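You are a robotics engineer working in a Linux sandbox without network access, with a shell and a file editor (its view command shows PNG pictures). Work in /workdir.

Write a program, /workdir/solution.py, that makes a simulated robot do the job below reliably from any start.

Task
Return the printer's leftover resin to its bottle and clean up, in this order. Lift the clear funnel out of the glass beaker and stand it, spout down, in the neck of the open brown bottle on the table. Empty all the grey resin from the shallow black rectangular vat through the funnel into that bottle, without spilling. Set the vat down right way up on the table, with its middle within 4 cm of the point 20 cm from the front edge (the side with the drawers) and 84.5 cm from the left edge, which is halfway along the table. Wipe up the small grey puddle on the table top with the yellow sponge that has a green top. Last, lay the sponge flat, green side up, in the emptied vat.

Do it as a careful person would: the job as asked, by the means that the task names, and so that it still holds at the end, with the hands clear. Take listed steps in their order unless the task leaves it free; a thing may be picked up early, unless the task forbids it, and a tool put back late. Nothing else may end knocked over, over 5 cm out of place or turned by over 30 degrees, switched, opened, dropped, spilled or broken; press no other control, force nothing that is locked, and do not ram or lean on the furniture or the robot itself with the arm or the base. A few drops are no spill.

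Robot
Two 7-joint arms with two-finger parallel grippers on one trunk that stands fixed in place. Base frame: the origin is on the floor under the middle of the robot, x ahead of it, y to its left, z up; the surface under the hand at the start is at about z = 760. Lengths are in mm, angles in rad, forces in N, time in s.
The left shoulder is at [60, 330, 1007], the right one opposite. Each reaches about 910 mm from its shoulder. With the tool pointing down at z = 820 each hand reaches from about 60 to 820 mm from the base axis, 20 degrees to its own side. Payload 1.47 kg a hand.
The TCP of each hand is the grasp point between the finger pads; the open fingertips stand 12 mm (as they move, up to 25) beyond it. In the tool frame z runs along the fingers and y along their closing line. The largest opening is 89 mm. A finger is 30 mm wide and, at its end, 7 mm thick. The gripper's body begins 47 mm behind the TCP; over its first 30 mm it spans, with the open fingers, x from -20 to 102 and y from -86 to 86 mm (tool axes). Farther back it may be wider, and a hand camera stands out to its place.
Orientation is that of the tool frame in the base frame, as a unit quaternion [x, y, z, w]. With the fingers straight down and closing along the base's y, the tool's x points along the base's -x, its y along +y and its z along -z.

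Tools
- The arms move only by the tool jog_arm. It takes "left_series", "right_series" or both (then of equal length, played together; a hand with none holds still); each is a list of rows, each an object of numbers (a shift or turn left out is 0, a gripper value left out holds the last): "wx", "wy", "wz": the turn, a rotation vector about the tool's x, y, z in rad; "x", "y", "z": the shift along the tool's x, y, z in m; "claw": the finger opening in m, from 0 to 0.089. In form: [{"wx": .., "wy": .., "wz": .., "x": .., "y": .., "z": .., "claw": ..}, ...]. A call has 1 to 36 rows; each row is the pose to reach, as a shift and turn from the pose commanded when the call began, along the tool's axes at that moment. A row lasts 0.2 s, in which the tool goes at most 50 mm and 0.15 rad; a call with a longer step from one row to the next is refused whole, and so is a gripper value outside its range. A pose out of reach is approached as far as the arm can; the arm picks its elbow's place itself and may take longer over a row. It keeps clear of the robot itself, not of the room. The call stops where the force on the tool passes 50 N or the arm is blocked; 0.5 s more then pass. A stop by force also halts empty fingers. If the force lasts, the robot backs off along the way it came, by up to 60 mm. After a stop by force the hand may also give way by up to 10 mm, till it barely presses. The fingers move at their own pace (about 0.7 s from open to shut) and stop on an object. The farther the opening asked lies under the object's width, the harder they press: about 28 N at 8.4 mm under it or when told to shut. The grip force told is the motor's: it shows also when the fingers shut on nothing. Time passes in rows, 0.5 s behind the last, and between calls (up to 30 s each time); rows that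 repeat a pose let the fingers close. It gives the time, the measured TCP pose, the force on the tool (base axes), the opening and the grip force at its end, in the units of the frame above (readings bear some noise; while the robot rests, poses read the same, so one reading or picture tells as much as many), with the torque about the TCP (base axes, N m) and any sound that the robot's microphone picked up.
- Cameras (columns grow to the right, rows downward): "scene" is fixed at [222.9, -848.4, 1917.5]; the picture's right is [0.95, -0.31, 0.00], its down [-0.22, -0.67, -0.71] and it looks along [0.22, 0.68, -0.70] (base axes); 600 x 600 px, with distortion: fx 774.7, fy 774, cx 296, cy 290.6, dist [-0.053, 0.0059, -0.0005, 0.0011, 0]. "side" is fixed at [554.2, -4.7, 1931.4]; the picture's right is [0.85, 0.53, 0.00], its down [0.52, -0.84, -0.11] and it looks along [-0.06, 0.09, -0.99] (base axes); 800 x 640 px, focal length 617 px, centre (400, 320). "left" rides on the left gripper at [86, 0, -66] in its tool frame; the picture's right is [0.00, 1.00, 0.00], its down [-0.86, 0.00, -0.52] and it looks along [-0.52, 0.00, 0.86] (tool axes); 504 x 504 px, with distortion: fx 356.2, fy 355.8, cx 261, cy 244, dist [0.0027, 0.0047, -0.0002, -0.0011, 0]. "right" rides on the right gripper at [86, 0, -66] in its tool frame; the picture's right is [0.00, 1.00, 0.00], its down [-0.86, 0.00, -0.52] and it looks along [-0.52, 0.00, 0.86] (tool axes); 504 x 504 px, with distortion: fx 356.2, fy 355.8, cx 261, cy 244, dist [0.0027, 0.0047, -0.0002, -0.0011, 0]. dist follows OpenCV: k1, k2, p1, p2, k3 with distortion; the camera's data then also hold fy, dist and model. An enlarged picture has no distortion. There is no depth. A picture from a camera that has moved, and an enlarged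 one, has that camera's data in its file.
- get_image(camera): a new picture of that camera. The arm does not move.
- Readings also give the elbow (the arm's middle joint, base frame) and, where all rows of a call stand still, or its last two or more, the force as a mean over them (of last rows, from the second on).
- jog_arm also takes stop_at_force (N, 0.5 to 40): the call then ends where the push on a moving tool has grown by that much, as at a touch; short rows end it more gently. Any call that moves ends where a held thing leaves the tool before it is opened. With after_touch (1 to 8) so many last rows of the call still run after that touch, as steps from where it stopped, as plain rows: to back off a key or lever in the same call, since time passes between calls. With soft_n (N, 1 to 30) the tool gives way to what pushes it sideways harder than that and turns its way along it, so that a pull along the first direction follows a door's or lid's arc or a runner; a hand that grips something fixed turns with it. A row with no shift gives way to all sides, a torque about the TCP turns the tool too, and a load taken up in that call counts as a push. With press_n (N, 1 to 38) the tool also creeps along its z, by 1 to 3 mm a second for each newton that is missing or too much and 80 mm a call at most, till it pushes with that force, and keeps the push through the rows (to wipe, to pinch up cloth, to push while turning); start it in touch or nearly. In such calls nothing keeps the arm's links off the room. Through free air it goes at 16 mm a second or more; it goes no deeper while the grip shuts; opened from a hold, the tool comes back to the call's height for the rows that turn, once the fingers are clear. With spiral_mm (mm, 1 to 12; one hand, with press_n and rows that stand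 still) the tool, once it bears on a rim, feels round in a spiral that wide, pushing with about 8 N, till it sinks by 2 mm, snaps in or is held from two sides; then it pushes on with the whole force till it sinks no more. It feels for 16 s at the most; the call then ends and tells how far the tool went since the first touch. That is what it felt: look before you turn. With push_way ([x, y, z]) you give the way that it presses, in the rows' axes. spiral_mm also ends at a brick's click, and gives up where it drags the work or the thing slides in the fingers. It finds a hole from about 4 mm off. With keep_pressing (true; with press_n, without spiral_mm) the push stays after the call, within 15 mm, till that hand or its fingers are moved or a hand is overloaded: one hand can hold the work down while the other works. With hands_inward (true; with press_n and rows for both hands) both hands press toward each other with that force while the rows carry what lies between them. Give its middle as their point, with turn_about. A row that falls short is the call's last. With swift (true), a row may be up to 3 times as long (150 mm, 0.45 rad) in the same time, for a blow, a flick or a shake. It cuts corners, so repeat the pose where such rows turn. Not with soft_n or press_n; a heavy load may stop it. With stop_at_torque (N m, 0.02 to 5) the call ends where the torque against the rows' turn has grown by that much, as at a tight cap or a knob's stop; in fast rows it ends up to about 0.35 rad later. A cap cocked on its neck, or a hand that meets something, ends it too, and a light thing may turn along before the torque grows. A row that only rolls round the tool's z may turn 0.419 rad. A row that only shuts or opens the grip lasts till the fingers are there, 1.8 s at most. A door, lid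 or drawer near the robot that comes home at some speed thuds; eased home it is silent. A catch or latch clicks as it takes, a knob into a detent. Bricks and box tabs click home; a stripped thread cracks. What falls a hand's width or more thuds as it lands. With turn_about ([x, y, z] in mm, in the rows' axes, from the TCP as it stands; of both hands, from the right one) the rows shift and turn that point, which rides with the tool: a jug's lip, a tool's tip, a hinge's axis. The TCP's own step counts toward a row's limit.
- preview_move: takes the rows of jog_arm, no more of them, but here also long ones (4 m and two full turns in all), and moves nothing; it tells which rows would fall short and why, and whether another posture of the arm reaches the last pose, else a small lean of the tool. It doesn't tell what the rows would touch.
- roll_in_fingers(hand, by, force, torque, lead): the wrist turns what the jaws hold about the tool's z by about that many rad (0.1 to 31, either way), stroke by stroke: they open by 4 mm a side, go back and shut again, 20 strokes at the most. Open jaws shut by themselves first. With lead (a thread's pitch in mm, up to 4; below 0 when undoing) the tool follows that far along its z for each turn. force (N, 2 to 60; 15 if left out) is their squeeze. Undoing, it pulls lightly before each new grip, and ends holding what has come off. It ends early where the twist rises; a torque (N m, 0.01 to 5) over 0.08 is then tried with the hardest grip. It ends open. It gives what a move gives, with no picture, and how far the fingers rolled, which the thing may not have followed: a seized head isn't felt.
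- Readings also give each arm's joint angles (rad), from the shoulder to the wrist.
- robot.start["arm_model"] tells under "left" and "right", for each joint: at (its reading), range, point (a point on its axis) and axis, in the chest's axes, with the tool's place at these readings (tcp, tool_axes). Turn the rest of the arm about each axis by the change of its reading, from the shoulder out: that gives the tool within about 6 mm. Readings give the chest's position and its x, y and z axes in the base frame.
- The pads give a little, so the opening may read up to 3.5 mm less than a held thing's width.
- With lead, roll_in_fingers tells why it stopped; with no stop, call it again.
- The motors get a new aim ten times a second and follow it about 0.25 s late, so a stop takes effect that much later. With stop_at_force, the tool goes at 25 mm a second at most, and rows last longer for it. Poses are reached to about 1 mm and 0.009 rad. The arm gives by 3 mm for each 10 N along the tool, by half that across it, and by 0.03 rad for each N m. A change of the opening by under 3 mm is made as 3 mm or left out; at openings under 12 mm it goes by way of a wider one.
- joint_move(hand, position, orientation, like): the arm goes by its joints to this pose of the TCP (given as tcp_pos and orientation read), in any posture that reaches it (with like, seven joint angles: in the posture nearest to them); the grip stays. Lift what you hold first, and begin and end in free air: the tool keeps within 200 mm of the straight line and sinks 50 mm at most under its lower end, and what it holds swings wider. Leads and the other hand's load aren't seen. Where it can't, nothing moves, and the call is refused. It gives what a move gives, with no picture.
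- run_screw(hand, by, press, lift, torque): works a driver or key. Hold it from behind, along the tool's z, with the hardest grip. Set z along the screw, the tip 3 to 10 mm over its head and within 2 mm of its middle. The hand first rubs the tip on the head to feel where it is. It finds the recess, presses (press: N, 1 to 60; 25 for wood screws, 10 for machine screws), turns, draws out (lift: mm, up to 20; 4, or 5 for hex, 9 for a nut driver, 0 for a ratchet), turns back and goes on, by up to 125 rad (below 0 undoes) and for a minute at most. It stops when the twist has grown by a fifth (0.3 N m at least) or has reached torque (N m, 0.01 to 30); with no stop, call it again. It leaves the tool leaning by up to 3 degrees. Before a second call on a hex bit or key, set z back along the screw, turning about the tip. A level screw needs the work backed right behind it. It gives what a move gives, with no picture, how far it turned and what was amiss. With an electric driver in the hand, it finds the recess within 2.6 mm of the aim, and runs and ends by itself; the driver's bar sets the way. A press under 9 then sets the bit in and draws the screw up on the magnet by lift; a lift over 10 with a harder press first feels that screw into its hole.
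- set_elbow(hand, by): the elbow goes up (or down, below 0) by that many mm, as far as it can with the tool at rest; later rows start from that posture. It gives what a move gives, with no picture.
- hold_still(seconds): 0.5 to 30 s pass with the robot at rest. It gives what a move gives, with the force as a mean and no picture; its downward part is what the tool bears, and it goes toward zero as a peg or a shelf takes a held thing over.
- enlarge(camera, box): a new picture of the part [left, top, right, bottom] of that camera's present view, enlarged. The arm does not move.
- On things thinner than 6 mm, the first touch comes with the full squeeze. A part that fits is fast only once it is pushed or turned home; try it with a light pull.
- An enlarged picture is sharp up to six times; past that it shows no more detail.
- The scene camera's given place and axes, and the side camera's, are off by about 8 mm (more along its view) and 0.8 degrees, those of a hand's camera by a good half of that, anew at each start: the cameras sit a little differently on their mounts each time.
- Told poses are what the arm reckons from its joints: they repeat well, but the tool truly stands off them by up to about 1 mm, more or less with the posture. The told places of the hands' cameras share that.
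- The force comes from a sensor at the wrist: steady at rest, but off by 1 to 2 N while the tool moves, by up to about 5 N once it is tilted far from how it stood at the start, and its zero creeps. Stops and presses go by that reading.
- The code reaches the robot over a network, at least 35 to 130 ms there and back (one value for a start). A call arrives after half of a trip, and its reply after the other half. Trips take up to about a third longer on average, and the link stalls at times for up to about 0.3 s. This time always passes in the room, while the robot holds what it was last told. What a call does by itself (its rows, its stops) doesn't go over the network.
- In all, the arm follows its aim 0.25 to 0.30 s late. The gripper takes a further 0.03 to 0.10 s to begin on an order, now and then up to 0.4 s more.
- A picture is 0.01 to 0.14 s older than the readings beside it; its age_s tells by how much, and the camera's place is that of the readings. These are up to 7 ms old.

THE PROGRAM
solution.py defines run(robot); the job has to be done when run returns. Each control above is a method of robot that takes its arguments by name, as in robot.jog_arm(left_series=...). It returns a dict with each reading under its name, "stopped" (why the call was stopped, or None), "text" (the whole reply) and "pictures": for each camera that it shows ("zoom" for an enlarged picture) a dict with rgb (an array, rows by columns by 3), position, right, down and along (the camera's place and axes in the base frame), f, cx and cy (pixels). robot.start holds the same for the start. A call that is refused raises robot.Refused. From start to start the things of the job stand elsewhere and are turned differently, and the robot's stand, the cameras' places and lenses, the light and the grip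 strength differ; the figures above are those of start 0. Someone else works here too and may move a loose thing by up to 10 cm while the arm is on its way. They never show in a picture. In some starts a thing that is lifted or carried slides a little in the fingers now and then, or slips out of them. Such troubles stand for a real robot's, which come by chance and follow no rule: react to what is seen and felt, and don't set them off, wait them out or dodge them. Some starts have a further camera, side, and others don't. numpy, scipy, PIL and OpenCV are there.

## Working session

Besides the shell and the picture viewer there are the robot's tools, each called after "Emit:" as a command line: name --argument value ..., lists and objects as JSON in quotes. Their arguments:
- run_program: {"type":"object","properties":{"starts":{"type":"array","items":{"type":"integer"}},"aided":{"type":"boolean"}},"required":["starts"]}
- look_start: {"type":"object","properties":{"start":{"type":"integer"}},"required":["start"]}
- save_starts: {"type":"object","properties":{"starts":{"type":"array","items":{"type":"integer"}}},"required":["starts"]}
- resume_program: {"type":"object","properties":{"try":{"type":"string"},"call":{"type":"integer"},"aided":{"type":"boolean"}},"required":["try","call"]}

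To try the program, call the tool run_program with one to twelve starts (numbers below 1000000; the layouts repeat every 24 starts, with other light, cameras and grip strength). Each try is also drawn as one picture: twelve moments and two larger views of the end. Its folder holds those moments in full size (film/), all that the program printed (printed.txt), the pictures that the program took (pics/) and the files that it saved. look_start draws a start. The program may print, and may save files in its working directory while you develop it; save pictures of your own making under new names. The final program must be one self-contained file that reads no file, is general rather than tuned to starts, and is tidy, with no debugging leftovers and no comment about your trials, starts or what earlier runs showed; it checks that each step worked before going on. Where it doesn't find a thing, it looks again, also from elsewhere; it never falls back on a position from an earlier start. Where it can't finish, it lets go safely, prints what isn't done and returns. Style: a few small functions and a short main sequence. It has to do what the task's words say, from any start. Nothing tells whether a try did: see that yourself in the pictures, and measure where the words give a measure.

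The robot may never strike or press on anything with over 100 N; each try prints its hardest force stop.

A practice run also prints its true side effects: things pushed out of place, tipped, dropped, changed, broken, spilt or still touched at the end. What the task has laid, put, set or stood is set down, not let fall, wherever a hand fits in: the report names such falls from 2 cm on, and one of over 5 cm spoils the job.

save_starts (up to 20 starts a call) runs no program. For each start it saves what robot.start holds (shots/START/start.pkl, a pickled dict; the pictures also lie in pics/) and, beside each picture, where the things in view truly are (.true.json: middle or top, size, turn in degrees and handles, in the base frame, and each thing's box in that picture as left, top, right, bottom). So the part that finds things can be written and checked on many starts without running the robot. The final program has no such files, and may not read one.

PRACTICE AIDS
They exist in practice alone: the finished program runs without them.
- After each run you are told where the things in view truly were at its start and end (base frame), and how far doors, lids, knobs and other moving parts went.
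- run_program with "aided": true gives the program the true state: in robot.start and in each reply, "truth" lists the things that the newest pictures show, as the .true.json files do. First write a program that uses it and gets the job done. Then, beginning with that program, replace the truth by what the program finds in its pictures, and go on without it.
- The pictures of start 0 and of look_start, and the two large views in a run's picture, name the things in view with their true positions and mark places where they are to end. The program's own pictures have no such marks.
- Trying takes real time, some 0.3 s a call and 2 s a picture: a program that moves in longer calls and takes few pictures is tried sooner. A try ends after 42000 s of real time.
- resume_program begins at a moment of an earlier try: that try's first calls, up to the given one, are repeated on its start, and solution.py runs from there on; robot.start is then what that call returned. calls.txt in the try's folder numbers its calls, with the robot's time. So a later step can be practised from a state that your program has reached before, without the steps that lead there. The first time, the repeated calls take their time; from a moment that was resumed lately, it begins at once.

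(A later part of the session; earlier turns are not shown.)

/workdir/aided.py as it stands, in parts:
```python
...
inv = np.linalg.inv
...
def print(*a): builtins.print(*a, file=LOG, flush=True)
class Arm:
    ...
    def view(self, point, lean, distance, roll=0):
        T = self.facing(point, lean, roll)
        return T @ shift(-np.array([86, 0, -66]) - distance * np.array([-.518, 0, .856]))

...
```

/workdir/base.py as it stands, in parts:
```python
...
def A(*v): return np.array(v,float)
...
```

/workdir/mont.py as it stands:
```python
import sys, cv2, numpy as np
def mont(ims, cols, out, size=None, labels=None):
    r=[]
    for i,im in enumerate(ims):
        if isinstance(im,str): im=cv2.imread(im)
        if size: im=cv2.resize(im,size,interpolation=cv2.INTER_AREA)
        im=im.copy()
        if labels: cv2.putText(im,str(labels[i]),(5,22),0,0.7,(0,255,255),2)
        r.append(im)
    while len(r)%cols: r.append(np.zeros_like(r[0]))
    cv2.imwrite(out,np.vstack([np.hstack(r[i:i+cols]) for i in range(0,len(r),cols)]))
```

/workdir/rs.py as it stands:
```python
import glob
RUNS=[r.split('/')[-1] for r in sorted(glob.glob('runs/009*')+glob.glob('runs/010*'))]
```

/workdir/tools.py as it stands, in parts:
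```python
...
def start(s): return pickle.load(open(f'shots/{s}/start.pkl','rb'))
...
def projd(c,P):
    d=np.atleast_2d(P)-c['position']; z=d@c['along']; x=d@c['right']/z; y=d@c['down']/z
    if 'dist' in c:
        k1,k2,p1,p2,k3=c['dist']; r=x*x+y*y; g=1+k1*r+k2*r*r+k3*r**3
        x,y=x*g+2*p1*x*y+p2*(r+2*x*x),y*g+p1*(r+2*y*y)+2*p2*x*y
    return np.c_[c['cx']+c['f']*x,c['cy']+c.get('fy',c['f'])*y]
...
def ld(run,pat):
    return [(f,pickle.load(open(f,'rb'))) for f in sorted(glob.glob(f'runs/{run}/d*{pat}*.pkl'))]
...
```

View /workdir/v/a.png

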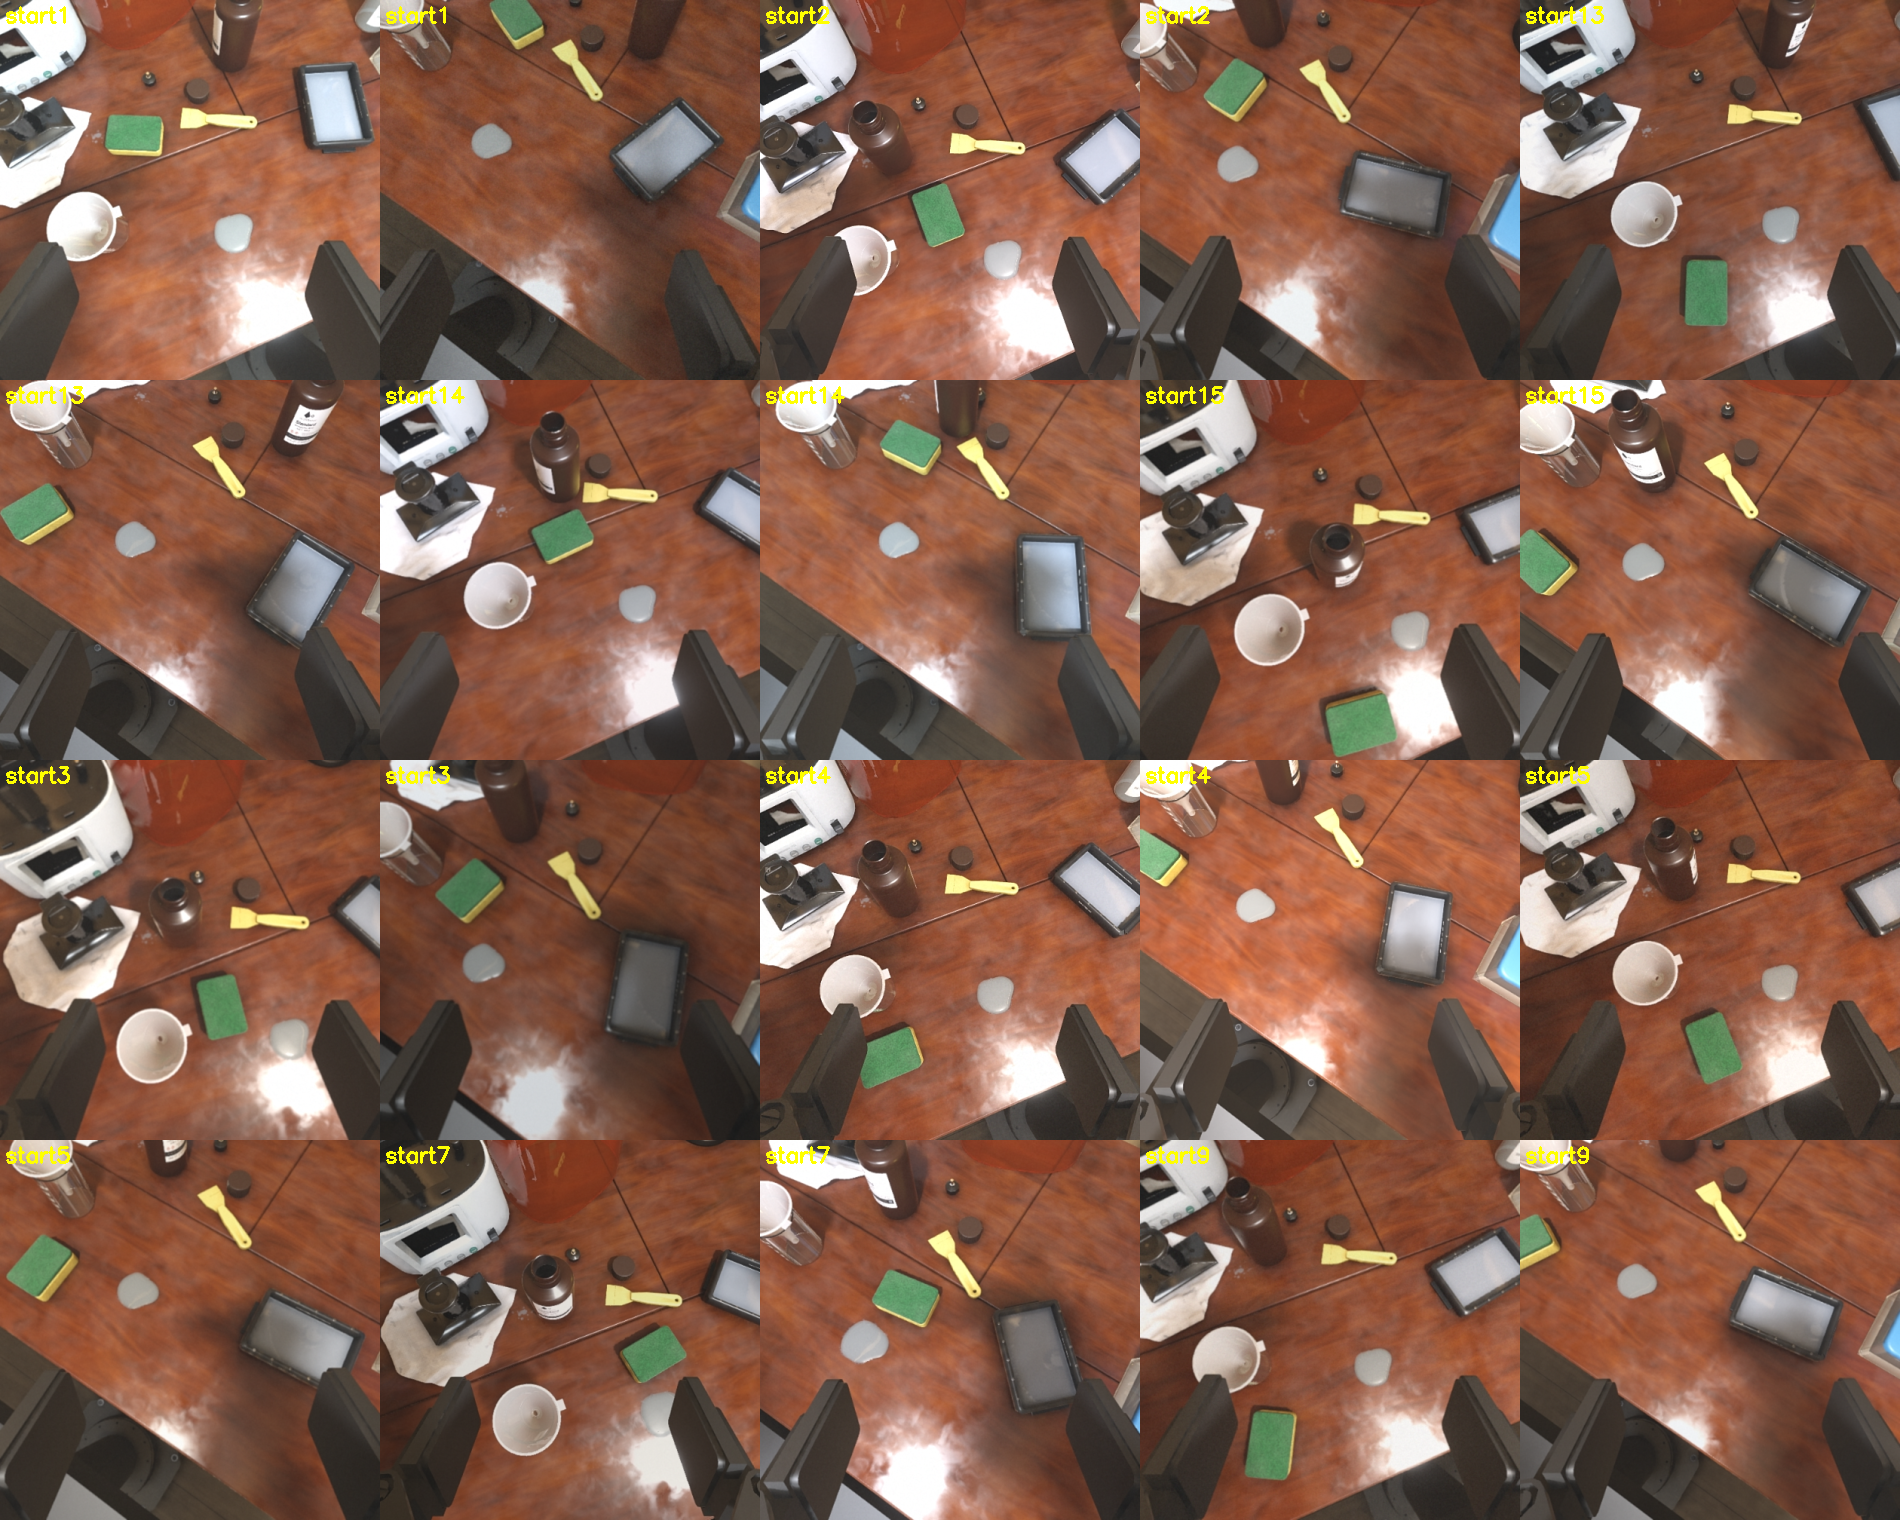

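View /workdir/v/b.png

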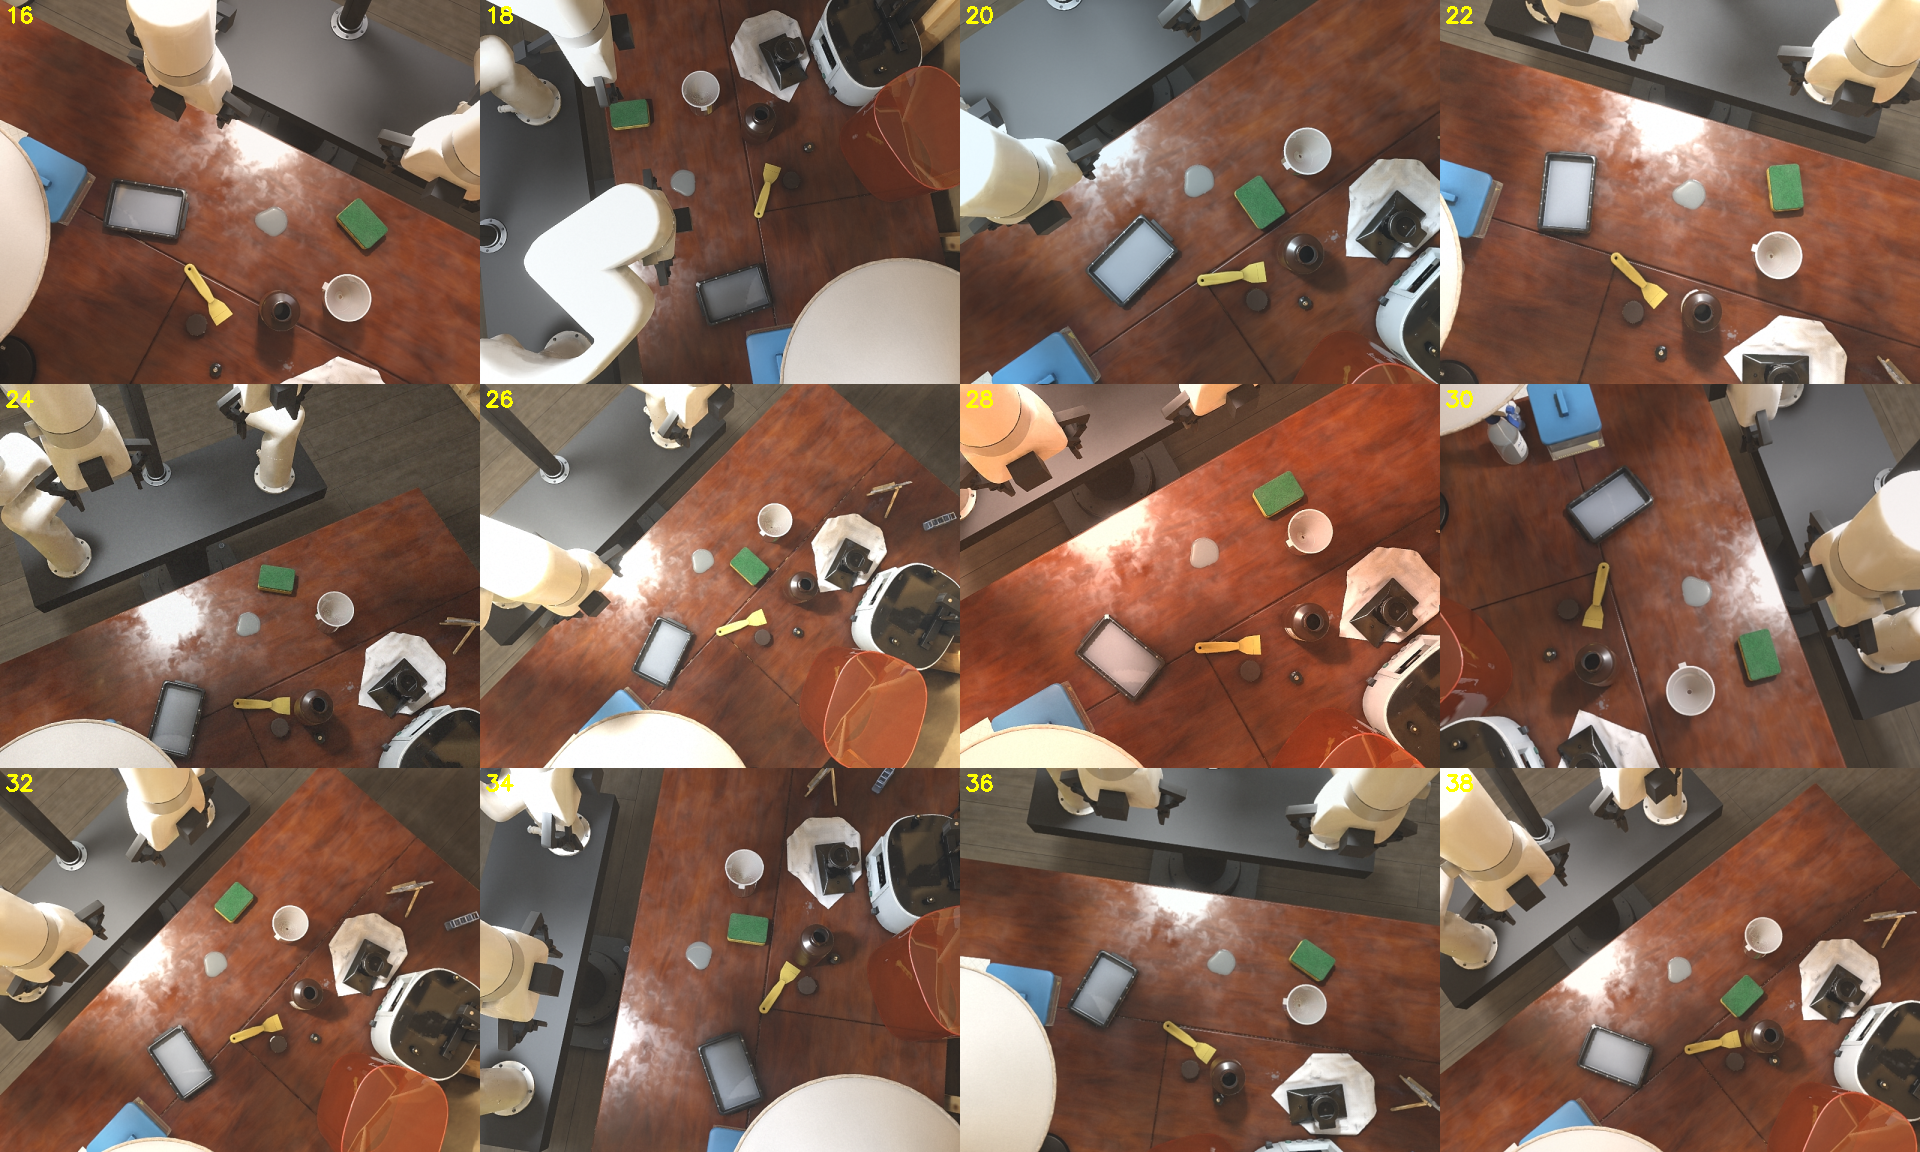

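```bash
cd /workdir && python3 -c "
from tools import *
from rs import RUNS
ims=[];lab=[]
for tag in ('bottle','funnel_over'):
  for r in RUNS:
    f,d=ld(r,tag)[0]; t=d['truth']['grey resin bottle']
    u,v=projd(d['pic'],A(*t['centre'])+[0,0,50])[0].astype(int)
    im=cv2.copyMakeBorder(d['pic']['rgb'][...,::-1],100,100,100,100,0)[v:v+200,u:u+200]
    ims.append(im);lab.append(r[9:])
mont(ims,5,'v/a.png',(380,380),lab)
"
```

```text
(no output)
```

View /workdir/v/a.png

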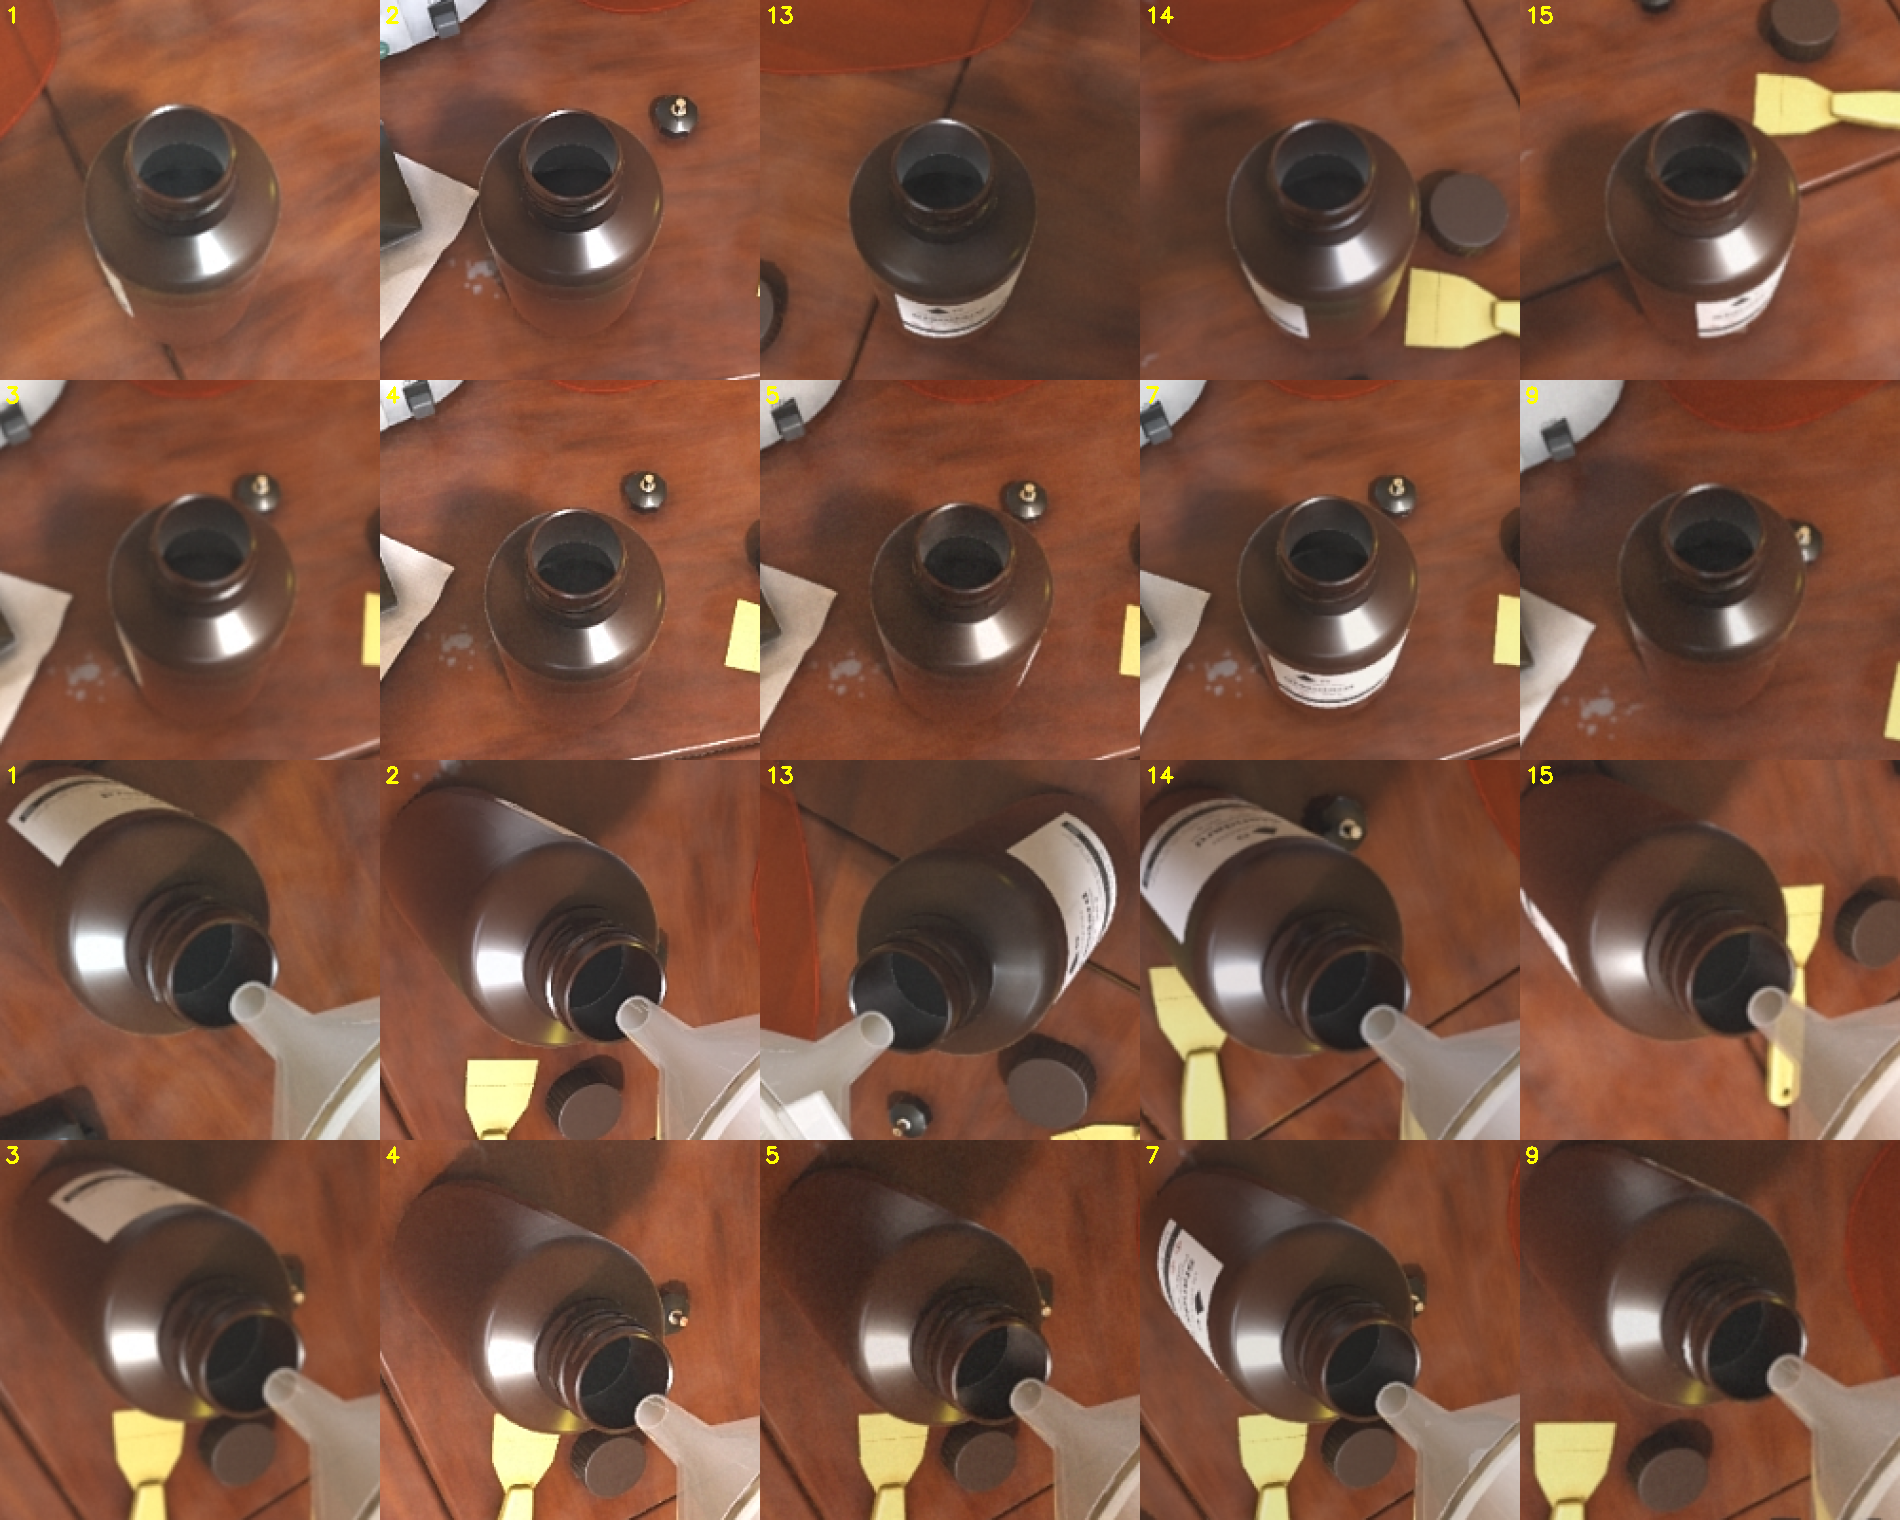

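```bash
cd /workdir && cat > t1.py <<'E'
from tools import *
from rs import RUNS
ims=[]
for r in RUNS:
  for f,d in ld(r,'survey'):
    c=d['pic'];T=np.linalg.inv(d['pose'])
    print(r,d['side'],np.round(T[:3,:3]@c['position']+T[:3,3],1),np.round(T[:3,:3]@c['along'],3),np.round(T[:3,:3]@c['right'],3),c['f'],c['cx'],c['cy'],d['width'],c.get('dist'))
for r in ('010_start4','010_start14'):
    f,d=ld(r,'survey')[1]; c=d['pic']
    im=cv2.resize((255*(c['rgb'][...,::-1]/255)**.6).astype(np.uint8),None,fx=3,fy=3,interpolation=cv2.INTER_CUBIC)
    for s in (1,-1):
      for x in (15,-15):
        for y in (44.35,51.35):
          for z in (12,-12):
            u,v=projd(c,d['pose'][:3,:3]@A(x,s*y,z)+d['pose'][:3,3])[0]*3+1
            cv2.circle(im,(int(u),int(v)),3,(0,255,255),-1)
    ims.append(im[850:])
cv2.imwrite('v/a.png',np.vstack(ims))
E
python3 t1.py
```

```text
009_start1 left [ 85.9  -0.3 -66.5] [-0.517 -0.     0.856] [0.001 1.    0.001] 356.2 261.0 244.0 88.8 [ 0.0027  0.0047 -0.0002 -0.0011  0.    ]
009_start1 right [ 87.1   0.3 -66.6] [-0.517 -0.001  0.856] [0.001 1.    0.001] 356.2 261.0 244.0 88.8 [ 0.0027  0.0047 -0.0002 -0.0011  0.    ]
009_start2 left [ 86.3   0.6 -66.7] [-0.516  0.001  0.857] [ 0.001  1.    -0.001] 356.2 261.0 244.0 88.8 [ 0.0027  0.0047 -0.0002 -0.0011  0.    ]
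009_start2 right [ 87.4  -0.3 -66.6] [-0.518  0.002  0.855] [ 0.     1.    -0.002] 356.2 261.0 244.0 88.8 [ 0.0027  0.0047 -0.0002 -0.0011  0.    ]
010_start13 left [ 86.6   0.2 -65.9] [-0.517  0.002  0.856] [ 0.002  1.    -0.001] 356.2 261.0 244.0 88.8 [ 0.0027  0.0047 -0.0002 -0.0011  0.    ]
010_start13 right [ 86.6  -0.2 -67.1] [-0.517  0.001  0.856] [ 0.001  1.    -0.001] 356.2 261.0 244.0 88.8 [ 0.0027  0.0047 -0.0002 -0.0011  0.    ]
010_start14 left [ 86.6   0.9 -65.9] [-0.518 -0.001  0.855] [0.    1.    0.001] 356.2 261.0 244.0 88.8 [ 0.0027  0.0047 -0.0002 -0.0011  0.    ]
010_start14 right [ 87.2  -0.7 -67.1] [-0.517  0.002  0.856] [ 0.     1.    -0.001] 356.2 261.0 244.0 88.8 [ 0.0027  0.0047 -0.0002 -0.0011  0.    ]
010_start15 left [ 86.8  -0.7 -66. ] [-0.516 -0.001  0.856] [-0.     1.     0.001] 356.2 261.0 244.0 88.7 [ 0.0027  0.0047 -0.0002 -0.0011  0.    ]
010_start15 right [ 87.  -0. -67.] [-0.516  0.     0.857] [-0.  1. -0.] 356.2 261.0 244.0 88.7 [ 0.0027  0.0047 -0.0002 -0.0011  0.    ]
010_start3 left [ 86.9  -0.3 -65.7] [-0.516  0.002  0.856] [-0.     1.    -0.002] 356.2 261.0 244.0 88.7 [ 0.0027  0.0047 -0.0002 -0.0011  0.    ]
010_start3 right [ 86.9   0.1 -66.9] [-0.517  0.001  0.856] [ 0.002  1.    -0.   ] 356.2 261.0 244.0 88.7 [ 0.0027  0.0047 -0.0002 -0.0011  0.    ]
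010_start4 left [ 86.1  -0.1 -66.7] [-0.518 -0.001  0.856] [0.001 1.    0.002] 356.2 261.0 244.0 88.7 [ 0.0027  0.0047 -0.0002 -0.0011  0.    ]
010_start4 right [ 87.5  -0.1 -66.5] [-0.515 -0.001  0.857] [0.    1.    0.001] 356.2 261.0 244.0 88.7 [ 0.0027  0.0047 -0.0002 -0.0011  0.    ]
010_start5 left [ 86.7   0.7 -65.7] [-0.517 -0.001  0.856] [-0.001  1.     0.   ] 356.2 261.0 244.0 88.7 [ 0.0027  0.0047 -0.0002 -0.0011  0.    ]
010_start5 right [ 87.2  -0.6 -66.5] [-0.518 -0.     0.855] [-0.  1.  0.] 356.2 261.0 244.0 88.7 [ 0.0027  0.0047 -0.0002 -0.0011  0.    ]
010_start7 left [ 86.    0.3 -66.3] [-0.52   0.     0.854] [-0.002  1.    -0.001] 356.2 261.0 244.0 88.8 [ 0.0027  0.0047 -0.0002 -0.0011  0.    ]
010_start7 right [ 87.4   0.3 -66.6] [-0.518 -0.002  0.855] [-0.004  1.    -0.   ] 356.2 261.0 244.0 88.8 [ 0.0027  0.0047 -0.0002 -0.0011  0.    ]
010_start9 left [ 86.   -0.1 -67. ] [-0.517  0.002  0.856] [ 0.001  1.    -0.001] 356.2 261.0 244.0 88.8 [ 0.0027  0.0047 -0.0002 -0.0011  0.    ]
010_start9 right [ 87.1   0.1 -66.6] [-0.518 -0.     0.856] [0.001 1.    0.001] 356.2 261.0 244.0 88.8 [ 0.0027  0.0047 -0.0002 -0.0011  0.    ]
```

View /workdir/v/a.png

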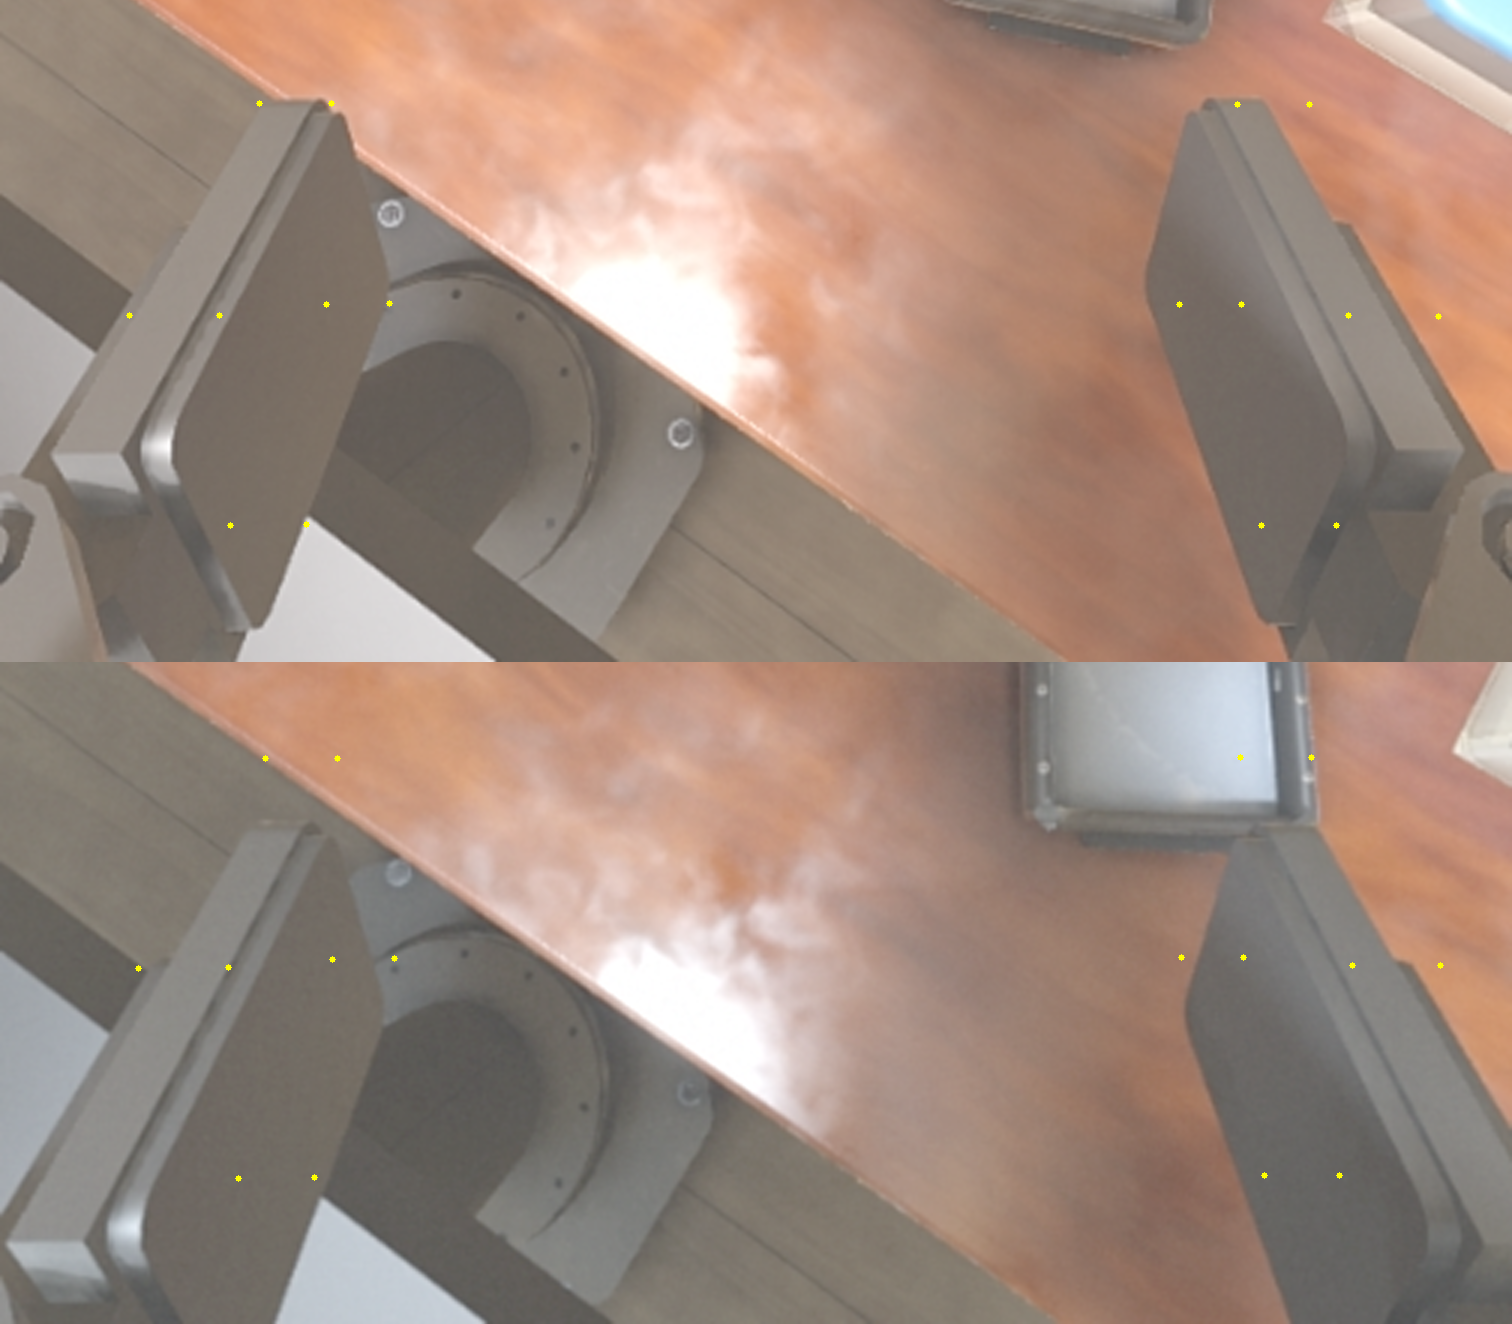

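```bash
cd /workdir && cat > vis.py <<'E'
import cv2
import numpy as np
from scipy.spatial.transform import Rotation

X, Y, Z = np.eye(3)
TABLE = 760.0
inv, norm = np.linalg.inv, np.linalg.norm

def shift(*v):
    T = np.eye(4); T[:3, 3] = np.hstack(v); return T
def turn(axis, degrees):
    T = np.eye(4); T[:3, :3] = Rotation.from_rotvec(axis / norm(axis) * degrees, degrees=True).as_matrix(); return T
def place(T): return T[:3, 3]
def apply(T, P): return np.asarray(P) @ T[:3, :3].T + T[:3, 3]
def heading(v): return np.degrees(np.arctan2(v[1], v[0]))
def wrap(a): return (a + 180) % 360 - 180
def rotvec(T): return Rotation.from_matrix(T[:3, :3]).as_rotvec()

RED, BLUE = np.array([1, 0, 0]), np.array([0, 0, 1])
GREEN = np.array([0, 1, 0])
WOOD = RED - (GREEN + BLUE) / 2

def edge(a, b, outward, tint, facing=0, count=12):
    return np.c_[np.linspace(a, b, count), np.tile(np.r_[outward, tint, facing], (count, 1))]

def ring(radius, height, tint, count=48):
    angles = np.linspace(0, 2 * np.pi, count, endpoint=False)
    outward = np.c_[np.cos(angles), np.sin(angles), 0 * angles]
    return np.c_[radius * outward + height * Z, outward, np.tile(np.r_[tint, 0], (count, 1))]

def rectangle(x, y, z, tint, facing=0, corner=6):
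    return np.vstack([edge((s * x, corner - y, z), (s * x, y - corner, z), s * X, tint, facing) for s in (1, -1)] +
                     [edge((corner - x, s * y, z), (x - corner, s * y, z), s * Y, tint, facing) for s in (1, -1)])

FINGERS = np.vstack([e for s in (1, -1) for e in (
    edge((15, s * 47, 12), (15, s * 50.5, 12), Z, 3 * RED, count=4),
    edge((11, s * 44.4, 11), (-11, s * 44.4, 11), Z, 3 * RED),
    edge((-15, s * 44.4, 7), (-15, s * 44.4, -20), -X, 3 * RED),
    edge((15, s * 51.4, 10), (15, s * 51.4, -2), s * Y, 3 * RED))])
FUNNEL = np.vstack([ring(44, 0, -3 * BLUE), ring(41, 0, 8 * BLUE)])
BOTTLE = np.vstack([ring(15.5, 0, 3 * WOOD + 2 * RED), ring(37.5, -45, 8 * WOOD)])
VAT = np.vstack([rectangle(83, 55, 26.5, 2 * RED + 2 * WOOD, -1), rectangle(83, 55, 0, 2 * RED + 2 * WOOD, 1),
                 rectangle(75, 47, 26.5, -3 * BLUE, 1), rectangle(75, 47, 6, -3 * BLUE, -1)])
SPONGE = rectangle(44, 31, 32, 3 * (RED - GREEN))

class View:
    def __init__(self, picture, tool, opening=None, error=np.zeros(3)):
        p = picture
        lens = np.array([[p["f"], 0, p["cx"]], [0, p.get("fy", p["f"]), p["cy"]], [0, 0, 1]])
        rgb = cv2.undistort(p["rgb"], lens, np.array(p.get("dist", np.zeros(5))))
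        self.colour = np.log(cv2.GaussianBlur(rgb.astype(np.float32), (0, 0), 0.8) + 10)
        self.eye = p["position"] + tool[:3, :3] @ error
        axes = np.array([p["right"], p["down"], p["along"]])
        self.matrix = lens @ np.c_[axes, -axes @ self.eye]
        hidden = np.zeros(rgb.shape[:2], np.uint8)
        hidden[:3] = hidden[-3:] = hidden[:, :3] = hidden[:, -3:] = 1
        if opening is not None:
            tip = np.interp(opening, (30, 60, 89), (26, 22, 13))
            for s in (1, -1):
                parts = ([(x, s * (opening / 2 + y), z) for x in (-16, 16) for y, z in ((-1.5, tip), (9, tip), (-1.5, tip - 45), (16, tip - 45))],
                         [(x, s * (opening / 2 + y), z) for x in (-16, 16) for y, z in ((3, tip - 30), (22, tip - 30), (3, -60), (50, -60))])
                for part in parts:
                    pixels = np.transpose(self.pixels(tool, np.array(part)))
                    cv2.fillConvexPoly(hidden, cv2.convexHull(pixels.astype(np.int32)), 1)
        self.colour[hidden > 0] = np.nan

    def pixels(self, poses, points):
        u, v, w = np.moveaxis((self.matrix @ poses).astype(np.float32) @ np.c_[points, np.ones(len(points))].T.astype(np.float32), -2, 0)
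        w = np.maximum(w, 1)
        return u / w, v / w

    def sample(self, poses, points):
        return cv2.remap(self.colour, *self.pixels(poses, points), cv2.INTER_LINEAR, borderValue=(np.nan,) * 3)

    def contrast(self, model, poses, gap):
        points, outward, tint, facing = model[:, :3], model[:, 3:6], model[:, 6:9], model[:, 9]
        step = self.sample(poses, points + gap * outward) - self.sample(poses, points - gap * outward)
        eye = np.einsum("kji,kj->ki", poses[:, :3, :3], self.eye - poses[:, :3, 3])
        turned_away = facing * (eye @ outward.T - (points * outward).sum(1)) < 0
        return np.where(turned_away, np.nan, np.tanh(np.einsum("knc,nc->kn", step, tint.astype(np.float32))))

def fit(model, views, guess, spread, count=3000):
    rng = np.random.default_rng(0)
    spread = np.array(spread, float)
    offsets = rng.uniform(-1, 1, (count, 6)) * spread
    for gap in (5, 4, 3, 2, 1.5, 1.2, 1, 1):
        poses = np.tile(np.eye(4), (len(offsets), 1, 1))
        poses[:, :3, :3], poses[:, :3, 3] = Rotation.from_rotvec(offsets[:, 3:], degrees=True).as_matrix(), offsets[:, :3]
        poses = guess @ poses
        scores = np.concatenate([sum(np.nansum(view.contrast(model, poses[i:i + 5000], gap), axis=1) for view in views) for i in range(0, len(poses), 5000)])
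        order = np.argsort(-scores)[:40]
        best = offsets[order]
        offsets = np.r_[best, np.clip(best.repeat(30, 0) + rng.normal(size=(1200, 6)) * np.minimum(gap, spread) * 0.4, -spread, spread)]
    pose = poses[order[0]]
    seen = np.concatenate([view.contrast(model, pose[None], 1.5)[0] for view in views])
    return pose, np.nansum(seen) / max(np.isfinite(seen).sum(), 40)
E
cat > vt.py <<'E'
import pickle, glob, time, numpy as np, cv2
from vis import *
from tools import ld, start, truth, mont
from rs import RUNS
np.set_printoptions(precision=1, suppress=True, linewidth=200)
def pose_of(r, s):
    T = shift(r[s + '_tcp_pos']); T[:3, :3] = Rotation.from_quat(r[s + '_orientation']).as_matrix(); return T
def draw(view, model, pose, z=2, col=(0,255,255), im=None):
    if im is None:
        im = np.nan_to_num(np.exp(view.colour) - 10, nan=0); im = (255 * (np.clip(im,0,255) / 255) ** .7).astype(np.uint8)[..., ::-1]
        im = cv2.resize(im, None, fx=z, fy=z, interpolation=cv2.INTER_CUBIC)
    c = view.contrast(model, pose[None], 1.5)[0]
    for u, v, s in zip(*view.pixels(pose, model[:, :3]), c):
        if np.isfinite(s): cv2.circle(im, (int(round(u * z + (z - 1) / 2)), int(round(v * z + (z - 1) / 2))), 2, col if s > .3 else (255, 0, 255), -1)
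    return im
def calibrate(pairs):
    views = []
    for p, T in pairs:
        v = View(p, T); v.matrix = v.matrix @ T; views.append(v)
    T, q = fit(FINGERS, views, np.eye(4), (14, 14, 14, 0, 0, 0))
    return -place(T), q
E
cat > t2.py <<'E'
from vt import *
E=[]
for s in range(40):
    r=start(s)
    for side in ('left','right'):
        e,q=calibrate([(r['pictures'][side],pose_of(r,side))]); E.append(np.r_[e,q])
E=np.array(E); print(np.round(E[:,3],2)); G=E[E[:,3]>.3]; print(len(G),G.mean(0),G.std(0))
CAL={}; ims=[]
for r in RUNS:
    st=pickle.load(open(f'runs/{r}/start.pkl','rb'))
    for side in ('left','right'):
        L=[(d['pic'],d['pose']) for f,d in ld(r,'') if d['side']==side and d['width']>88]+[(st['pictures'][side],pose_of(st,side))]
        t=time.time(); e,q=calibrate(L); CAL[r,side]=e
        print(r,side,len(L),e,round(q,2),E[int(r[9:])*2+(side=='right')],round(time.time()-t,2))
    if len(ims)<4:
        v=View(*L[0],error=e); ims.append(draw(v,FINGERS,L[0][1])[560:])
pickle.dump(CAL,open('cal.pkl','wb'))
mont(ims,2,'v/a.png')
E
python3 t2.py
```

```text
[0.6 0.6 0.7 0.9 0.7 0.7 0.6 0.6 0.8 0.7 0.8 0.7 0.8 0.7 0.7 0.6 0.7 0.7 0.8 0.7 0.8 0.7 0.7 0.8 0.7 0.7 0.6 0.8 0.7 0.6 0.8 0.7 0.7 0.7 0.6 0.7 0.7 0.7 0.8 0.7 0.7 0.8 0.7 0.7 0.7 0.6 0.8 0.7 0.7
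 0.8 0.6 0.8 0.6 0.7 0.7 0.8 0.8 0.6 0.8 0.6 0.8 0.5 0.7 0.6 0.7 0.6 0.8 0.7 0.7 0.8 0.8 0.7 0.8 0.7 0.7 0.9 0.6 0.8 0.8 0.8]
80 [-0.3  0.1  0.8  0.7] [4.2 3.  4.5 0.1]
009_start1 left 4 [-7.4  2.2  9.2] 0.64 [-7.5  1.3  9.   0.7] 0.26
009_start1 right 2 [0.2 7.1 5.1] 0.6 [0.7 7.4 5.7 0.9] 0.13
009_start2 left 4 [ 2.4  0.6 -3.6] 0.74 [ 2.   1.4 -4.1  0.7] 0.23
009_start2 right 2 [-2.  -2.9 -0.3] 0.66 [-0.9 -3.   0.2  0.7] 0.12
010_start13 left 3 [ 0.4 -3.4  1.8] 0.72 [ 0.3 -2.9  2.1  0.6] 0.18
010_start13 right 3 [2.2 1.4 1.8] 0.69 [2.7 1.5 2.6 0.8] 0.18
010_start14 left 4 [-0.3  4.1  6.5] 0.66 [-0.1  5.   6.2  0.7] 0.24
010_start14 right 2 [ 5.7 -0.4  2.9] 0.48 [ 5.4 -0.6  3.   0.6] 0.12
010_start15 left 4 [-5.5  2.7  7.4] 0.74 [-4.1  2.2  8.1  0.8] 0.24
010_start15 right 2 [-1.6 -5.4  8.8] 0.68 [-1.2 -5.2  9.   0.6] 0.13
010_start3 left 4 [-1.8 -5.1  1.2] 0.74 [-0.5 -4.8  1.7  0.6] 0.23
010_start3 right 2 [-2.5  0.5  3.1] 0.72 [-1.9  0.8  3.4  0.6] 0.12
010_start4 left 4 [ 7.9 -2.  -5.2] 0.78 [ 7.8 -2.5 -5.8  0.8] 0.22
010_start4 right 2 [ 5.1  1.4 -5.9] 0.57 [ 5.6  1.4 -4.8  0.7] 0.12
010_start5 left 4 [ 3.5 -3.3 -3. ] 0.74 [ 3.7 -2.3 -3.3  0.8] 0.22
010_start5 right 2 [-10.8   0.5   6.1] 0.62 [-10.8   0.3   6.7   0.6] 0.12
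010_start7 left 4 [ 5.6  1.5 -7.3] 0.72 [ 4.6  1.2 -8.8  0.7] 0.23
010_start7 right 2 [-2.  -2.5  2. ] 0.7 [-1.1 -2.6  2.   0.6] 0.12
010_start9 left 4 [-1.9 -1.1  0.1] 0.68 [-2.5 -1.9 -0.1  0.8] 0.23
010_start9 right 2 [ 2.  -3.3 -2.8] 0.5 [ 3.1 -3.1 -2.2  0.6] 0.12
```

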